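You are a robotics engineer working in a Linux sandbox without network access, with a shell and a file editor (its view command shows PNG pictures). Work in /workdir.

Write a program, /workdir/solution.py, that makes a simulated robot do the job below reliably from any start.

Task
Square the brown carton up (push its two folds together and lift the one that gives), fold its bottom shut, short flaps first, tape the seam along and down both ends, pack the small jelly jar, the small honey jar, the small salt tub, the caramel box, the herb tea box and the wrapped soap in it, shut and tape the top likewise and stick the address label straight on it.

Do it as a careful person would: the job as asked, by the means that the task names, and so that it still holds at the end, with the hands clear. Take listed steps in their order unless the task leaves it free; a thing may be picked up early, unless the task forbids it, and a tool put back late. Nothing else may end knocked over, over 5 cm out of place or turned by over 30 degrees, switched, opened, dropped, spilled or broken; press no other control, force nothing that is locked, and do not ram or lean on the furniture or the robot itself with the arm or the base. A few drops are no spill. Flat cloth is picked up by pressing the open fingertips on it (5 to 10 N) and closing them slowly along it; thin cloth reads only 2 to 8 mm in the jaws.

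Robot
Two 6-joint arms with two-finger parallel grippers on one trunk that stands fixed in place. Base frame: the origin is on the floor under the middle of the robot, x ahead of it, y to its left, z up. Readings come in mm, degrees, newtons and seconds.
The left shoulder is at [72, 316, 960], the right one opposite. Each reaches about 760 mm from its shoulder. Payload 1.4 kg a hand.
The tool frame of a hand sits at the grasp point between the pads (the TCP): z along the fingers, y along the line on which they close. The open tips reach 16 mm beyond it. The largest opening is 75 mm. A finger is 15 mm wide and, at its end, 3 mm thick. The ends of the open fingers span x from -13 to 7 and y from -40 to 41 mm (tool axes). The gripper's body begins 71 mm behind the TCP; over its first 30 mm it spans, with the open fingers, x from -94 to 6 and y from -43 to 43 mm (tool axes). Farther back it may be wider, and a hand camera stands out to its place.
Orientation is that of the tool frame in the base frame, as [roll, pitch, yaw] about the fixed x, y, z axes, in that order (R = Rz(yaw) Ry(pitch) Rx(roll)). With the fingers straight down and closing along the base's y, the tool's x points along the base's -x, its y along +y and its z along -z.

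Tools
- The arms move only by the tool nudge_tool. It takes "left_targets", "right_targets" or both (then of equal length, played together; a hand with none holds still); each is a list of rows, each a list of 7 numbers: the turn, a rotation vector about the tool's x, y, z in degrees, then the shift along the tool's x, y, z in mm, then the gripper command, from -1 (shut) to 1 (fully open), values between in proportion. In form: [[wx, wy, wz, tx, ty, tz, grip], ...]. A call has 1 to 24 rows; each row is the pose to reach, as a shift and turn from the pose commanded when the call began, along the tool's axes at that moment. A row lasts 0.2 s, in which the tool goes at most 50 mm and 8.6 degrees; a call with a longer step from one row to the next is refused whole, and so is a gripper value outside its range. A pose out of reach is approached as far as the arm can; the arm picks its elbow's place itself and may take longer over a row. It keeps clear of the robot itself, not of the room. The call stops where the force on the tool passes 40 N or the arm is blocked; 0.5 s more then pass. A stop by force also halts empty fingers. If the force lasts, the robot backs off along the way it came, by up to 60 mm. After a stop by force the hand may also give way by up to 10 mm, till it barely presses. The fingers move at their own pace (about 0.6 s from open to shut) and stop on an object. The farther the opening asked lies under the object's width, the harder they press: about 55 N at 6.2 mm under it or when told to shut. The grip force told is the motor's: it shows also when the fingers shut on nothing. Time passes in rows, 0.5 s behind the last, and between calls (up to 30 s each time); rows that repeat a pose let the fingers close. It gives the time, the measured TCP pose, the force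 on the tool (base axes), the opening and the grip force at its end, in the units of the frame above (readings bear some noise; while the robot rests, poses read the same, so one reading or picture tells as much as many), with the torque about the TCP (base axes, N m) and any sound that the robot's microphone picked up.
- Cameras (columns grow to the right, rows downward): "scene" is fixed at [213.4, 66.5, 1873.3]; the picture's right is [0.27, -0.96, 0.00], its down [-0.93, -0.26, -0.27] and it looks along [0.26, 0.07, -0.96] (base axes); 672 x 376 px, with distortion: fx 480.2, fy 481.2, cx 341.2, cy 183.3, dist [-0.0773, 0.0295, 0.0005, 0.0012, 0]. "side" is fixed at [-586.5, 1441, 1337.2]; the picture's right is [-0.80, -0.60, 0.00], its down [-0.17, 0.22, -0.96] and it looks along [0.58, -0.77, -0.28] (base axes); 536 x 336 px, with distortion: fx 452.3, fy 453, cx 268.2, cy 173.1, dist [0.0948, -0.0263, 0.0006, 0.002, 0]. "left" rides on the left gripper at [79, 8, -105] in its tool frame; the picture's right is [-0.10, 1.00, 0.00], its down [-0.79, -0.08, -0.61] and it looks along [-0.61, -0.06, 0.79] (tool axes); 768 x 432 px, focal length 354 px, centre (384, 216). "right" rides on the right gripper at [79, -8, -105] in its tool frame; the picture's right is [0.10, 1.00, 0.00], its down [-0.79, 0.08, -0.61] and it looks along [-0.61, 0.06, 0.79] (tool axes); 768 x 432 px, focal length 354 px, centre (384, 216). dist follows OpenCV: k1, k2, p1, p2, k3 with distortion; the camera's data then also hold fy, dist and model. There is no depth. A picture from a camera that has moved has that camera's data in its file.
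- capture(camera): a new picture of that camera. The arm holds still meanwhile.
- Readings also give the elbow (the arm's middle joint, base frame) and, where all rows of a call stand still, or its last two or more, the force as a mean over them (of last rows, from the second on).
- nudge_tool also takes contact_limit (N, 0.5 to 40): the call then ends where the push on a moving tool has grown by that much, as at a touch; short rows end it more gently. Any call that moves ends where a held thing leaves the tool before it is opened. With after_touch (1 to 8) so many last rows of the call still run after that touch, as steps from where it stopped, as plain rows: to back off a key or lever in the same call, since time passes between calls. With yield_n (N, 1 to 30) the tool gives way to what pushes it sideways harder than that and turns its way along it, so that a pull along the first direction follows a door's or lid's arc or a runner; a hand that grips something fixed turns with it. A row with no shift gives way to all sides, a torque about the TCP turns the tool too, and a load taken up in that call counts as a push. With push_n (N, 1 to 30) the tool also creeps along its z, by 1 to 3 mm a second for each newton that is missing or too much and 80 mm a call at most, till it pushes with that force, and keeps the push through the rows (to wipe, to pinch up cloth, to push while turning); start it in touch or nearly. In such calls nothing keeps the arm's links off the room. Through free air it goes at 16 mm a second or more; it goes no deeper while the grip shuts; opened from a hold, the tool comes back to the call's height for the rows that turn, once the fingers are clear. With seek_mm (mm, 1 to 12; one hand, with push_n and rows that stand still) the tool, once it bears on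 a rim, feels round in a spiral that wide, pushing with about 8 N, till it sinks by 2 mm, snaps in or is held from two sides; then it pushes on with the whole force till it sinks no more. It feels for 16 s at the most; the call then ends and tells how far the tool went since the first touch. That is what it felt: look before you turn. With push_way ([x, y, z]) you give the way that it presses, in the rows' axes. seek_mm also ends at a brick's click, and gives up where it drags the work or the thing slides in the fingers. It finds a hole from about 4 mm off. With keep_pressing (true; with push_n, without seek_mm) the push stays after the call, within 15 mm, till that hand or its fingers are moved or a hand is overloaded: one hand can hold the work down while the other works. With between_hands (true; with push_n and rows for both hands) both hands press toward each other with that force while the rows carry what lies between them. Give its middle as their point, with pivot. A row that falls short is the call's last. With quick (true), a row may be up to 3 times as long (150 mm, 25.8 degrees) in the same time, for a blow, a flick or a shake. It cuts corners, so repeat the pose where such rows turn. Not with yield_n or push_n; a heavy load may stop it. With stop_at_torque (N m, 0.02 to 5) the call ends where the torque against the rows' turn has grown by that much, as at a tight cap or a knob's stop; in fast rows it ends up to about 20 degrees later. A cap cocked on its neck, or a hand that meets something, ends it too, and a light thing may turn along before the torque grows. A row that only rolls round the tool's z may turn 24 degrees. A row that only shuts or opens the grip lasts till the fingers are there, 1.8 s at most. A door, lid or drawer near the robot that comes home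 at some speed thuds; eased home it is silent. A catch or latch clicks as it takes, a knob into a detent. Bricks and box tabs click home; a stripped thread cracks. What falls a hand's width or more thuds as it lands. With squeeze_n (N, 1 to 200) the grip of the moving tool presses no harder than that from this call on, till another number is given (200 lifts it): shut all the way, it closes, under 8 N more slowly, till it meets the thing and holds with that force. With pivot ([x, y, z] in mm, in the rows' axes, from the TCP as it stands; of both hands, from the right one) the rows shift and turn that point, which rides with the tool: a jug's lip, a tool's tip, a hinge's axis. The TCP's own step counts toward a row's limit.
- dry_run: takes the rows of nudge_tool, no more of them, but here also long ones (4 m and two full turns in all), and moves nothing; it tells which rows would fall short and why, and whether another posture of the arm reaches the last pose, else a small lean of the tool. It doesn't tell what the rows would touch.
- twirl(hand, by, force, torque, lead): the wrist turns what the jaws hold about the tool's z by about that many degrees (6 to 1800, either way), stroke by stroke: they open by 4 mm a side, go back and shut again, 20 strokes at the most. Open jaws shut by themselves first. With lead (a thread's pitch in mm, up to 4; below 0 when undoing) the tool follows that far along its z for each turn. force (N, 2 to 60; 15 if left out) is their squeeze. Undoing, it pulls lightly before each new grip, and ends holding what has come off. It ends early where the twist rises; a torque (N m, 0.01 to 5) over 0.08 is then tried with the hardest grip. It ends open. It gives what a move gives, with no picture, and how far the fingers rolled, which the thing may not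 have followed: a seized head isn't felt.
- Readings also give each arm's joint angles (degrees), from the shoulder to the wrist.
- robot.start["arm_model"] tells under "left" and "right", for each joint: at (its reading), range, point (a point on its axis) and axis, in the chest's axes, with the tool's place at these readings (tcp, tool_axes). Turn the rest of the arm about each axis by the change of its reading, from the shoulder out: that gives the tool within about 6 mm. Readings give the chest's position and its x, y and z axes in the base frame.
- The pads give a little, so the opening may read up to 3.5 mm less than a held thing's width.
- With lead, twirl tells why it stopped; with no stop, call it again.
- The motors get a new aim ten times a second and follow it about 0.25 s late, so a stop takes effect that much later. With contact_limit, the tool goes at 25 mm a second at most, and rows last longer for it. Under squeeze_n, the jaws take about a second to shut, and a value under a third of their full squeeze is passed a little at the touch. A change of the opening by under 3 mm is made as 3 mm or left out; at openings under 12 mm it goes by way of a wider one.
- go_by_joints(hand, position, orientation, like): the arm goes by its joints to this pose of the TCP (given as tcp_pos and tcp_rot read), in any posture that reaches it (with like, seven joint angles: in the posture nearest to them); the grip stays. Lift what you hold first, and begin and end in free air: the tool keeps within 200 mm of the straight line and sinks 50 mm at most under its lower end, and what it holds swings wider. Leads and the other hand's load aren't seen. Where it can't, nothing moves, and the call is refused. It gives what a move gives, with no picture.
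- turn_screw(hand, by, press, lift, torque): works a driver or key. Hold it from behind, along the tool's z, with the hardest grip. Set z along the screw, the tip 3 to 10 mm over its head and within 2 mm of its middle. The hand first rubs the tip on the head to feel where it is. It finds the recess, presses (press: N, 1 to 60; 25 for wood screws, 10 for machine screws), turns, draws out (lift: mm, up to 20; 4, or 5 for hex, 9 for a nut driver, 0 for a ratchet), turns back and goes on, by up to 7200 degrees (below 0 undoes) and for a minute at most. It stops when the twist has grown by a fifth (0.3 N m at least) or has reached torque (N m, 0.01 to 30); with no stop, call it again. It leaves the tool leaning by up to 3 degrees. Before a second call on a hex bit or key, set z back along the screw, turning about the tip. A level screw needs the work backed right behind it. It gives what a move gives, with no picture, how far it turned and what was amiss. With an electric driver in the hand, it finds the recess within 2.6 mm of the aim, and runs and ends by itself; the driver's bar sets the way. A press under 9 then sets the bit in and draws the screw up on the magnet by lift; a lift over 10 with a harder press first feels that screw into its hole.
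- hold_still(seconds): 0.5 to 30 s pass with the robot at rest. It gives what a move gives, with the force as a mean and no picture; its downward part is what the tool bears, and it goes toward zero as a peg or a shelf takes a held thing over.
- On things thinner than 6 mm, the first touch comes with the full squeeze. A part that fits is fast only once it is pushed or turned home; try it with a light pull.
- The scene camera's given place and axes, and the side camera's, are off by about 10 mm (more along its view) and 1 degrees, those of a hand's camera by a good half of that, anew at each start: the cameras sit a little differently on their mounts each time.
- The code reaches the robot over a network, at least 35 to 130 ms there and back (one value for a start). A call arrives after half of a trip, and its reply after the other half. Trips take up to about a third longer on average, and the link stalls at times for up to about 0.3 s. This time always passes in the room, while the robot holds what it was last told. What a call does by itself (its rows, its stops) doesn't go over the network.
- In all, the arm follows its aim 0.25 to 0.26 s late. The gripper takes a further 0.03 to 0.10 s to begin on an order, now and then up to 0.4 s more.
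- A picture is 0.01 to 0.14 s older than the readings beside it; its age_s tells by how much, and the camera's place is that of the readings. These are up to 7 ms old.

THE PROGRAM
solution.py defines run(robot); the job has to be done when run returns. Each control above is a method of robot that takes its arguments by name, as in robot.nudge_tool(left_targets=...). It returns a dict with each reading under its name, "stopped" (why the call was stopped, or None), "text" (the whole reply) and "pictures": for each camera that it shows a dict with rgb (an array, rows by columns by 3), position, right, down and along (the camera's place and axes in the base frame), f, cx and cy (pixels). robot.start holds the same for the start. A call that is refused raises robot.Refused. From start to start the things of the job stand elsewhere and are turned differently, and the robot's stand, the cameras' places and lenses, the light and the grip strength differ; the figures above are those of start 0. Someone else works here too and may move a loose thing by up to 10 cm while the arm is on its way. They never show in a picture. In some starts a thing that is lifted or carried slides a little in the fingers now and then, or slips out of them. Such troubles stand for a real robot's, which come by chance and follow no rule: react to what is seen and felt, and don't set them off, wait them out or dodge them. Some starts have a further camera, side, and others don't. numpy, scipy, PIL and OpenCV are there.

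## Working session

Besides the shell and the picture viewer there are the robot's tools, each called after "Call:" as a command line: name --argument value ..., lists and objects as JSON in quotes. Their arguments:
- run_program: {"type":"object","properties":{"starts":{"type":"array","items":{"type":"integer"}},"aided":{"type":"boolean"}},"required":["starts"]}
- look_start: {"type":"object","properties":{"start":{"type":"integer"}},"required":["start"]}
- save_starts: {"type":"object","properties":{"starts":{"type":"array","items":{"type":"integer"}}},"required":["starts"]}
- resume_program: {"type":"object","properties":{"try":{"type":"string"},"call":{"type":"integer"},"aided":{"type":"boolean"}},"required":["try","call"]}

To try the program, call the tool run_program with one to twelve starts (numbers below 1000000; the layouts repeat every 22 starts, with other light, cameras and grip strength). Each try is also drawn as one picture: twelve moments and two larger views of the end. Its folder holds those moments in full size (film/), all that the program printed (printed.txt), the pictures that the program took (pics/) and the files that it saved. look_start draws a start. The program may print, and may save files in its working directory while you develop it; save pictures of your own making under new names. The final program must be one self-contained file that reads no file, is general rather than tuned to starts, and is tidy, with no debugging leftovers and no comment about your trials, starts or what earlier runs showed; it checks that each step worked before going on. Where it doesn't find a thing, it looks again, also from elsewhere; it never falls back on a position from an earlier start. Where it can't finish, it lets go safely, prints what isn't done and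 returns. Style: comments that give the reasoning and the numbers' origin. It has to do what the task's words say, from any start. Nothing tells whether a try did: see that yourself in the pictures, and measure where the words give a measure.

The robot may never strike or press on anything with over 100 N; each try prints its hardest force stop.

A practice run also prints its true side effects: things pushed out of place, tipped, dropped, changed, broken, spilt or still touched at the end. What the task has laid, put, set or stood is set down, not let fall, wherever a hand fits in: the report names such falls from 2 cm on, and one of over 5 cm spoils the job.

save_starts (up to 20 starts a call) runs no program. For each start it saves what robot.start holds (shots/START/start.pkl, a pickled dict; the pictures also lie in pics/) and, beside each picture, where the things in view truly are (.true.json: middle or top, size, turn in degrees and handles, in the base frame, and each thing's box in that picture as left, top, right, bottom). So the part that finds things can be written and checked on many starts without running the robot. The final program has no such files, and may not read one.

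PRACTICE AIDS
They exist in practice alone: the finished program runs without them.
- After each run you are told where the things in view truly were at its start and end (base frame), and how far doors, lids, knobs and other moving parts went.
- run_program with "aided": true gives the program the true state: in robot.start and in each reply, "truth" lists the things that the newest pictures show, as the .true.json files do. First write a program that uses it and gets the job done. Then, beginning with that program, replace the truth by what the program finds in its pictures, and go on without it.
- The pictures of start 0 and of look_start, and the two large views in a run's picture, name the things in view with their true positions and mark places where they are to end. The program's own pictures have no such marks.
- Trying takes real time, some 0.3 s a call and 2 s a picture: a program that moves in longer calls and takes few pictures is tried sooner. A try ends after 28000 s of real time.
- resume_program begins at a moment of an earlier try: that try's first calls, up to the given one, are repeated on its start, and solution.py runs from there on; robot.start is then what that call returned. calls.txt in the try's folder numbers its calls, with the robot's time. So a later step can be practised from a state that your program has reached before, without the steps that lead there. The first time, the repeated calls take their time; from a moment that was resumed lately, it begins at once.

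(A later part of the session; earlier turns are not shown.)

View /workdir/v/a.png

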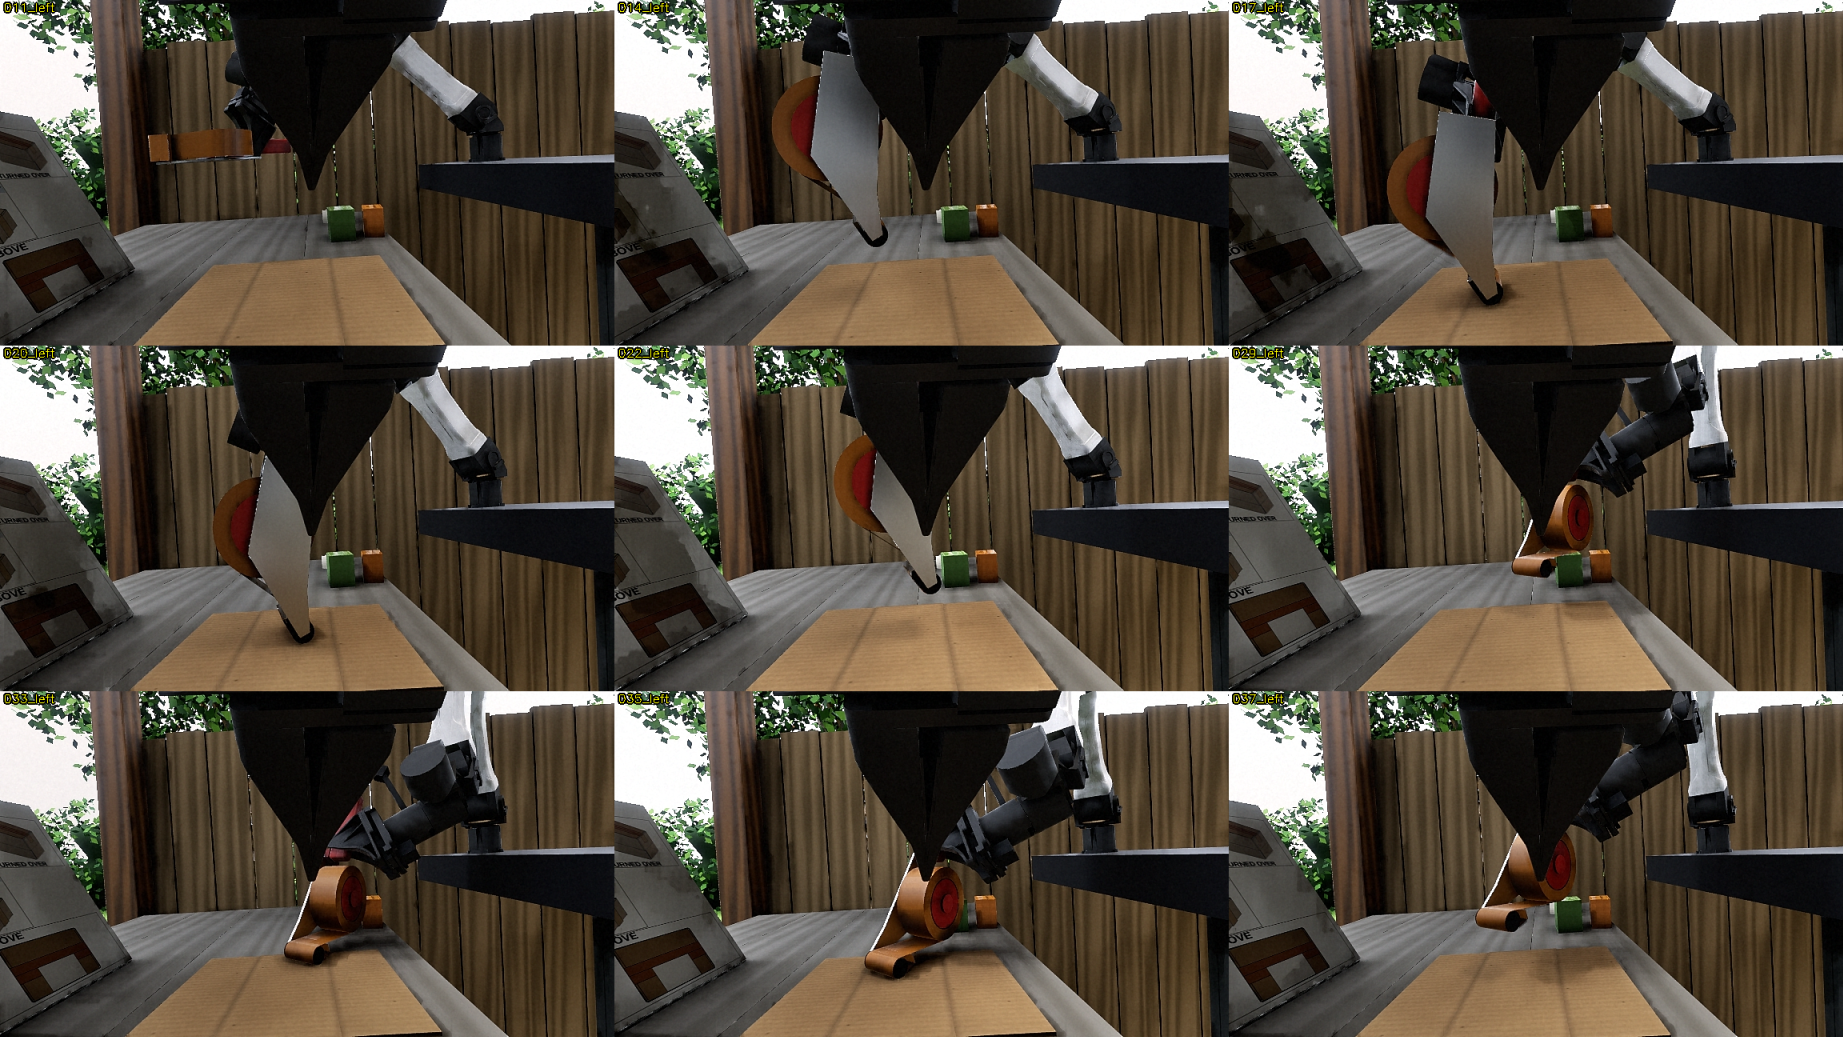

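```bash
cd /workdir; ls dev runs | head -120; wc -l dev/*.py
```

```text
dev:
__pycache__
cal1.py
cal2.py
cal_start0.pkl
cal_start17.pkl
cam.py
core.py
ex.py
fl2.py
fl3.py
fl4.py
flaps.py
fold.py
id1.py
id2.py
id3.py
job.py
kin.py
lay.py
lib.py
opt.py
pnp1.py
s1.py
s2.py
sil.py
vw.py

runs:
003_start0
004_start0
005_start0
006_start0
007_start0
008_start0
009_start0
009_start17
010_start0
011_start0
012_start17
013_start17
014_start17
015_start17
016_start17
017_start17
018_start17
019_start17
020_start17
021_start17
022_start17
023_start17
024_start17
025_start17
026_start17
027_start17
028_start17
029_start17
030_start17
031_start17
032_start17
033_start17
034_start17
035_start17
036_start17
037_start17
038_start17
039_start17
040_start17
041_start17
042_start17
043_start17
044_start17
045_start17
046_start17
   36 dev/cal1.py
   25 dev/cal2.py
   21 dev/cam.py
  152 dev/core.py
   45 dev/ex.py
   47 dev/fl2.py
   48 dev/fl3.py
   47 dev/fl4.py
   98 dev/flaps.py
   58 dev/fold.py
   15 dev/id1.py
   18 dev/id2.py
    8 dev/id3.py
  140 dev/job.py
   49 dev/kin.py
   28 dev/lay.py
  106 dev/lib.py
   90 dev/opt.py
   49 dev/pnp1.py
   23 dev/s1.py
   13 dev/s2.py
   19 dev/sil.py
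   16 dev/vw.py
 1151 total
```

```bash
cd /workdir; cat dev/kin.py dev/core.py
```

```text
import numpy as np
from scipy.spatial.transform import Rotation as Rot
np.set_printoptions(precision=1,suppress=True,linewidth=160)
SIDE={'left':-1.0,'right':1.0}
BASE={'left':np.array([60.,300.,960.]),'right':np.array([60.,-300.,960.])}
L0,L1,L2,L3,BEND=20.0,264.0,252.2,74.0,13.77
TOOL=np.array([44.0,0,166.3])
QLO=np.array([-148,-88,2,-88,2,-118.]); QHI=np.array([173,118,175,88,178,118.])
X,Y,Z=np.eye(3)
def V(*a): return np.array(a,float)
def unit(v):
    v=np.asarray(v,float); return v/np.linalg.norm(v)
def rot(axis,deg): return Rot.from_rotvec(unit(axis)*np.radians(deg)).as_matrix()
def cosd(a): return np.cos(np.radians(a))
def sind(a): return np.sin(np.radians(a))
def wrap(a): return (a+180)%360-180
def fk(h,q,links=False):
    s=SIDE[h]; az=s*q[0]
    u=V(cosd(az),sind(az),0); n=V(-sind(az),cosd(az),0)
    d=lambda e: cosd(e)*u+sind(e)*Z
    S=BASE[h]+L0*u; E=S+L1*d(90-q[1]); P=E+L2*d(90-q[1]-q[2]+BEND)
    dd=d(90-q[1]-q[2]-q[3]); W=P+L3*dd
    R=np.c_[np.cross(n,dd),n,dd]@rot(X,s*(q[4]-90))@rot(Z,s*q[5])
    if links: return S,E,P,W,W+R@TOOL,R
    return W+R@TOOL,R
def ik(h,p,R):
    """returns q, margin (deg; <0 infeasible)"""
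    s=SIDE[h]; W=p-R@TOOL; w=W-BASE[h]
    az=np.degrees(np.arctan2(w[1],w[0]))
    u=V(cosd(az),sind(az),0); n=V(-sind(az),cosd(az),0)
    z=R[:,2]; e=np.degrees(np.arctan2(z[2],z@u))
    if e>90: e-=360
    dd=cosd(e)*u+sind(e)*Z
    M=np.c_[np.cross(n,dd),n,dd].T@R
    a5=np.degrees(np.arctan2(-M[1,2],M[2,2])); a6=np.degrees(np.arctan2(-M[0,1],M[0,0]))
    r=w@u-L0-L3*cosd(e); hh=w[2]-L3*sind(e); D=np.hypot(r,hh)
    c=(D*D-L1*L1-L2*L2)/(2*L1*L2)
    over=max(0,D-L1-L2)
    b=np.degrees(np.arccos(np.clip(c,-1,1)))
    e1=np.degrees(np.arctan2(hh,r)+np.arctan2(L2*sind(b),L1+L2*cosd(b)))
    q2=90-e1; q3=b+BEND; q4=wrap(90-q2-q3-e)
    q=V(s*az,q2,q3,q4,90+s*a5,s*a6)
    m=min((q-QLO).min(),(QHI-q).min(),b-12-over)
    return q,m
def frame(z,x=None,y=None):
    z=unit(z)
    if x is not None:
        x=np.asarray(x,float); x=unit(x-z*(x@z)); return np.c_[x,np.cross(z,x),z]
    y=np.asarray(y,float); y=unit(y-z*(y@z)); return np.c_[np.cross(y,z),y,z]
import numpy as np, pickle, os
from kin import *
KP=V(80,80,80,10,10,10)
LAG=V(.25,.6,.55,.42,.42,.42)
def rv(x): return Rot.from_rotvec(np.radians(x)).as_matrix()
def rotvec(R): return np.degrees(Rot.from_matrix(R).as_rotvec())
def axes(h,q):
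    s=SIDE[h]; S,E,P,W,T,R=fk(h,q,True); n=V(-sind(s*q[0]),cosd(s*q[0]),0)
    return np.array([s*Z,n,n,n,s*(R@rot(Z,-s*q[5]))[:,0],s*R[:,2]]),np.array([BASE[h],S,E,P,W,W]),T,R
def jac(h,q,pt):
    A,P,T,R=axes(h,q); return np.cross(A,(T+R@pt-P)/1000)     # 6x3: torque per N
def weight(h,q):
    A,P,T,R=axes(h,q); t=np.zeros(6)
    for m,c,n in ((1.2,(P[1]+P[2])/2,2),(1.0,(P[2]+P[3])/2,3),(.5,(P[3]+P[4])/2,4),(.8,P[4]+R@V(10,0,60),6)):
        t[:n]+=np.cross(A[:n],(c-P[:n])/1000)@V(0,0,-9.81*m)
    return t
def spheres(h,q,gap):
    S,E,P,W,T,R=fk(h,q,True); g=gap/2; o=[]
    for k in (1,-1):
        o+=[(-3,k*(g+2),10,5),(-5,k*(g+4),-3,8),(-8,k*(g+7),-20,12),(-25,k*(g+8),-35,13),(-8,k*(g+12),-47,15),(-42,k*(g+12),-54,15),(-76,k*(g+12),-56,15),(-14,k*25,-72,20),(-74,k*25,-72,20)]
    o+=[(-44,0,-100,32),(-44,0,-135,32),(-44,0,-166,34),(82,-8*SIDE[h],-108,20),(10,0,-135,8),(45,0,-128,8)]
    o=np.array(o,float); x5=(R@rot(Z,-SIDE[h]*q[5]))[:,0]
    c=[W-70*x5,(W+P)/2-30*x5]+[P+(E-P)*t for t in (0,.2,.4,.6,.8,1)]+[E+(S-E)*t for t in (.2,.4,.6)]
    return np.r_[T+o[:,:3]@R.T,c],np.r_[o[:,3],40,38,38,36,36,36,42,52,42,36,36]
NAMES='tip f1 f2 f3 root root root plate plate'.split()*2+'m6 m6 m6 cam rod rod m5 m5 P fore fore fore fore elbow up up up'.split()
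def boxdist(c,box):
    d=abs((c-box[0])@box[2])-box[1]; return np.linalg.norm(np.maximum(d,0),axis=-1)+np.minimum(d.max(-1),0)
class Arm:
    def __init__(s,b,h):
        s.b=b; s.h=h; s.off=np.zeros(6); s.flex=np.zeros(6); s.load=None; s.trim=np.zeros(6); s.lag=np.zeros(6)
        s.cam=np.zeros(6); s.grip=1.0; s.sync()
    def read(s):
        r=s.b.r; return np.array(r[s.h+'_tcp_pos'],float),Rot.from_euler('xyz',r[s.h+'_tcp_rot'],degrees=True).as_matrix()
    def q(s): return ik(s.h,*s.read())[0]
    def sync(s):
        s.qc=s.q(); s.aim=s.pose(); s.push=None; s.trim=np.zeros(6); s.lag=np.zeros(6); s.qc=s.qc+s.ff(s.qc,None)
    def err(s,q): return s.off+s.flex*weight(s.h,q)
    def pose(s):
        q=s.q(); return fk(s.h,q+s.err(q))
    @property
    def p(s): return s.pose()[0]
    @property
    def R(s): return s.pose()[1]
    @property
    def gap(s): return s.b.r[s.h+'_finger_gap']
    def ff(s,q,push):
        t=np.zeros(6)
        if s.load: t+=jac(s.h,q,s.load[1])@V(0,0,s.load[0])
        if push is not None: t+=jac(s.h,q,push[1])@push[0]
        return np.degrees(t/KP)
    def felt(s,pt=V(0,0,12)):
        """force the hand exerts at tool point pt, from the joints' deflection"""
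        q=s.q(); t=np.radians(s.qc-q-s.ff(q,None))*KP; w=1/(np.radians(LAG)*KP)
        return np.linalg.lstsq(jac(s.h,q,pt)*w[:,None],t*w,rcond=None)[0]
    def motor(s,p,R):
        q,m=ik(s.h,p,R); return q-s.err(q-s.off),m
    def plan(s,way,step=40,turn=7.5,n=None,joint=False,pt=V(0,0,0)):
        """way: [(p,R,grip,push)], None = keep; returns rows (q_true-motor, grip, push)"""
        p0,R0=s.aim; g0=s.grip; f0=s.push; out=[]
        for w in way:
            w=list(w)+[None]*(4-len(w))
            R=R0 if w[1] is None else w[1]; p=p0+R0@pt-R@pt if w[0] is None else np.asarray(w[0],float)-R@pt; g=g0 if w[2] is None else w[2]
            f=f0 if w[3] is None else (np.asarray(w[3],float),pt if pt.any() else V(0,0,12))
            v=rotvec(R0.T@R); qa,qb=s.motor(p0,R0)[0],s.motor(p,R)[0]
            k=n or max(1,int(np.ceil(max(np.linalg.norm(p+R@pt-p0-R0@pt)/step,np.linalg.norm(p-p0)/step,np.linalg.norm(v)/turn,abs(qb-qa).max()/turn if joint else 0))))
            for i in range(1,k+1):
                t=i/k; Ri=R0@rv(v*t)
                q,m=(qa+(qb-qa)*t,s.motor(p,R)[1]) if joint else s.motor((p0+R0@pt)*(1-t)+(p+R@pt)*t-Ri@pt,Ri)
                if m<0 and i==k: print('  LIMIT',s.h,round(m),q); assert m>-8
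                fi=None if f is None else ((f[0]*t+(0 if f0 is None else f0[0])*(1-t)),f[1])
                out.append((q,g,fi,(p,R)))
            p0,R0,g0,f0=p,R,g,f
        return out
class Bot:
    def __init__(s,robot):
        s.robot=robot; s.r=robot.start; s.n=0; s.verbose=True
        s.L=Arm(s,'left'); s.R=Arm(s,'right'); s.mem={}; s.obst={'mount':(V(42,0,872),V(140,430,38),np.eye(3))}
    def call(s,name,**kw):
        r=getattr(s.robot,name)(**kw); s.n+=1
        if 'left_tcp_pos' in r: s.r=r
        return r
    def snap(s,c): return s.call('capture',camera=c)['pictures'][c]
    def play(s,plans,tag=None,**kw):
        n=max(map(len,plans.values())); Q={}; worst={}
        for i in range(n):
            B={}
            for a in (s.L,s.R):
                q,g=(plans[a][min(i,len(plans[a])-1)][:2]) if a in plans else (a.q(),a.grip)
                B[a]=c,r=spheres(a.h,q+a.err(q),(g+1)*37.5)
                if a not in plans: continue
                D={k:boxdist(c,v)-r for k,v in s.obst.items()}; D['table']=np.where(np.isin(NAMES,('tip','f1','f2')),99,c[:,2]-r-720)
                for k,d in D.items():
                    if d.min()<worst.get((a.h,k),(4,))[0]: worst[a.h,k]=(d.min().round(),NAMES[d.argmin()])
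            d=np.linalg.norm(B[s.L][0][:,None]-B[s.R][0],axis=-1)-B[s.L][1][:,None]-B[s.R][1]
            if d.min()<worst.get('arms',(10,))[0]: worst['arms']=(d.min().round(),[NAMES[j] for j in np.unravel_index(d.argmin(),d.shape)])
        if worst: print('  CLEAR',s.n,{k:(float(v[0]),v[1]) for k,v in worst.items()}); assert min(v[0] for v in worst.values())>-20
        for a,P in plans.items():
            P=P+[P[-1]]*(n-len(P)); Q[a]=[]; last=a.motor(*a.aim)[0]
            for q,g,f,_ in P:
                a.lag=np.clip(a.lag+(q-last),-LAG,LAG); last=q
                c=np.clip(q+a.ff(q,f)+a.lag+a.trim,QLO+1.5,QHI-1.5); c[2]=max(c[2],BEND+16)
                Q[a].append((c,g))
            a.aim=P[-1][3]; a.push=P[-1][2]; a.grip=P[-1][1]
        rows={a:[] for a in Q}; prev={a:a.qc for a in Q}
        for i in range(n):
            k=1
            for a in Q:
                (p0,R0),(p1,R1)=fk(a.h,prev[a]),fk(a.h,Q[a][i][0])
                k=max(k,int(np.ceil(max(np.linalg.norm(p1-p0)/46,np.linalg.norm(rotvec(R0.T@R1))/8))))
            for a in Q:
                rows[a]+=[(prev[a]+(Q[a][i][0]-prev[a])*j/k,Q[a][i][1]) for j in range(1,k+1)]; prev[a]=Q[a][i][0]
        for i in range(0,len(next(iter(rows.values()))),24):
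            args={}
            for a,P in rows.items():
                p0,R0=fk(a.h,a.qc); args[a.h+'_targets']=[]
                for q,g in P[i:i+24]:
                    p,R=fk(a.h,q); args[a.h+'_targets'].append([*map(float,rotvec(R0.T@R)),*map(float,R0.T@(p-p0)),float(g)])
                a.qc=q
            r=s.call('nudge_tool',**args,**kw)
            extra=[l for l in r['text'].split('\n') if not l.startswith(('clock','left','right','chest','stops so'))]
            if extra: print('  TEXT',extra)
            short=[k for k in r if 'out of reach' in k]
            for k in short: print('  SHORT',s.n,k[:5],r[k])
            if r['stopped'] or short:
                for a in rows:
                    if r['stopped'] or any(k.startswith(a.h) for k in short): a.sync()
                break
        if s.verbose and tag!='': 
            for a in plans: s.show(a,tag or '')
        return r
    def show(s,a,tag=''):
        p,R=a.pose()
        print(f"#{s.n} {tag} {a.h[0]} p{p.round()} err{(p-a.aim[0]).round()} {np.linalg.norm(rotvec(R@a.aim[1].T)):.0f}deg felt{a.felt(a.push[1] if a.push is not None else V(0,0,12))} gap {a.gap}".replace('. ',' ').replace('.]',']').replace('  ',' '))
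    def move(s,a,p=None,R=None,g=None,f=None,tag=None,step=40,turn=7.5,joint=False,pt=V(0,0,0),n=None,**kw):
        return s.play({a:a.plan([(p,R,g,f)],step,turn,n,joint,pt)},tag,**kw)
    def move2(s,L,R,tag=None,step=40,turn=7.5,joint=False,pt=V(0,0,0),**kw):
        n=max(len(s.L.plan([L],step,turn,None,joint,pt)),len(s.R.plan([R],step,turn,None,joint,pt)))
        return s.play({s.L:s.L.plan([L],n=n,joint=joint,pt=pt),s.R:s.R.plan([R],n=n,joint=joint,pt=pt)},tag,**kw)
    def save(s,name):
        pickle.dump((s.n,[{k:v for k,v in a.__dict__.items() if k!='b'} for a in (s.L,s.R)],(s.mem,s.obst)),open(name+'.ck','wb')); print('CKPT',name,'call',s.n)
    def restore(s,run,name):
        s.n,A,(s.mem,s.obst)=pickle.load(open(f'/workdir/runs/{run}/{name}.ck','rb'))
        s.L.__dict__.update(A[0]); s.R.__dict__.update(A[1])
CAM={'left':(V(79,8,-105),unit([-0.61,-0.06,0.79])),'right':(V(79,-8,-105),unit([-0.61,0.06,0.79]))}
from lib import look_pose,look_near,toolR,gunR,ROLLER
def tr(b,*keys):
    o=''
    for t in b.r.get('truth',[]):
        if any(k in t['name'] for k in keys):
            n=t['name'].replace('brown carton','c').replace(' flap','').replace('bottom','B').replace('top','T')
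            o+=f" {n} {t['now'] if 'now' in t else [int(v) for v in t.get('centre',t.get('top'))]+[t.get('yaw'),t.get('tilt')]};"
    print('    ',o)
```

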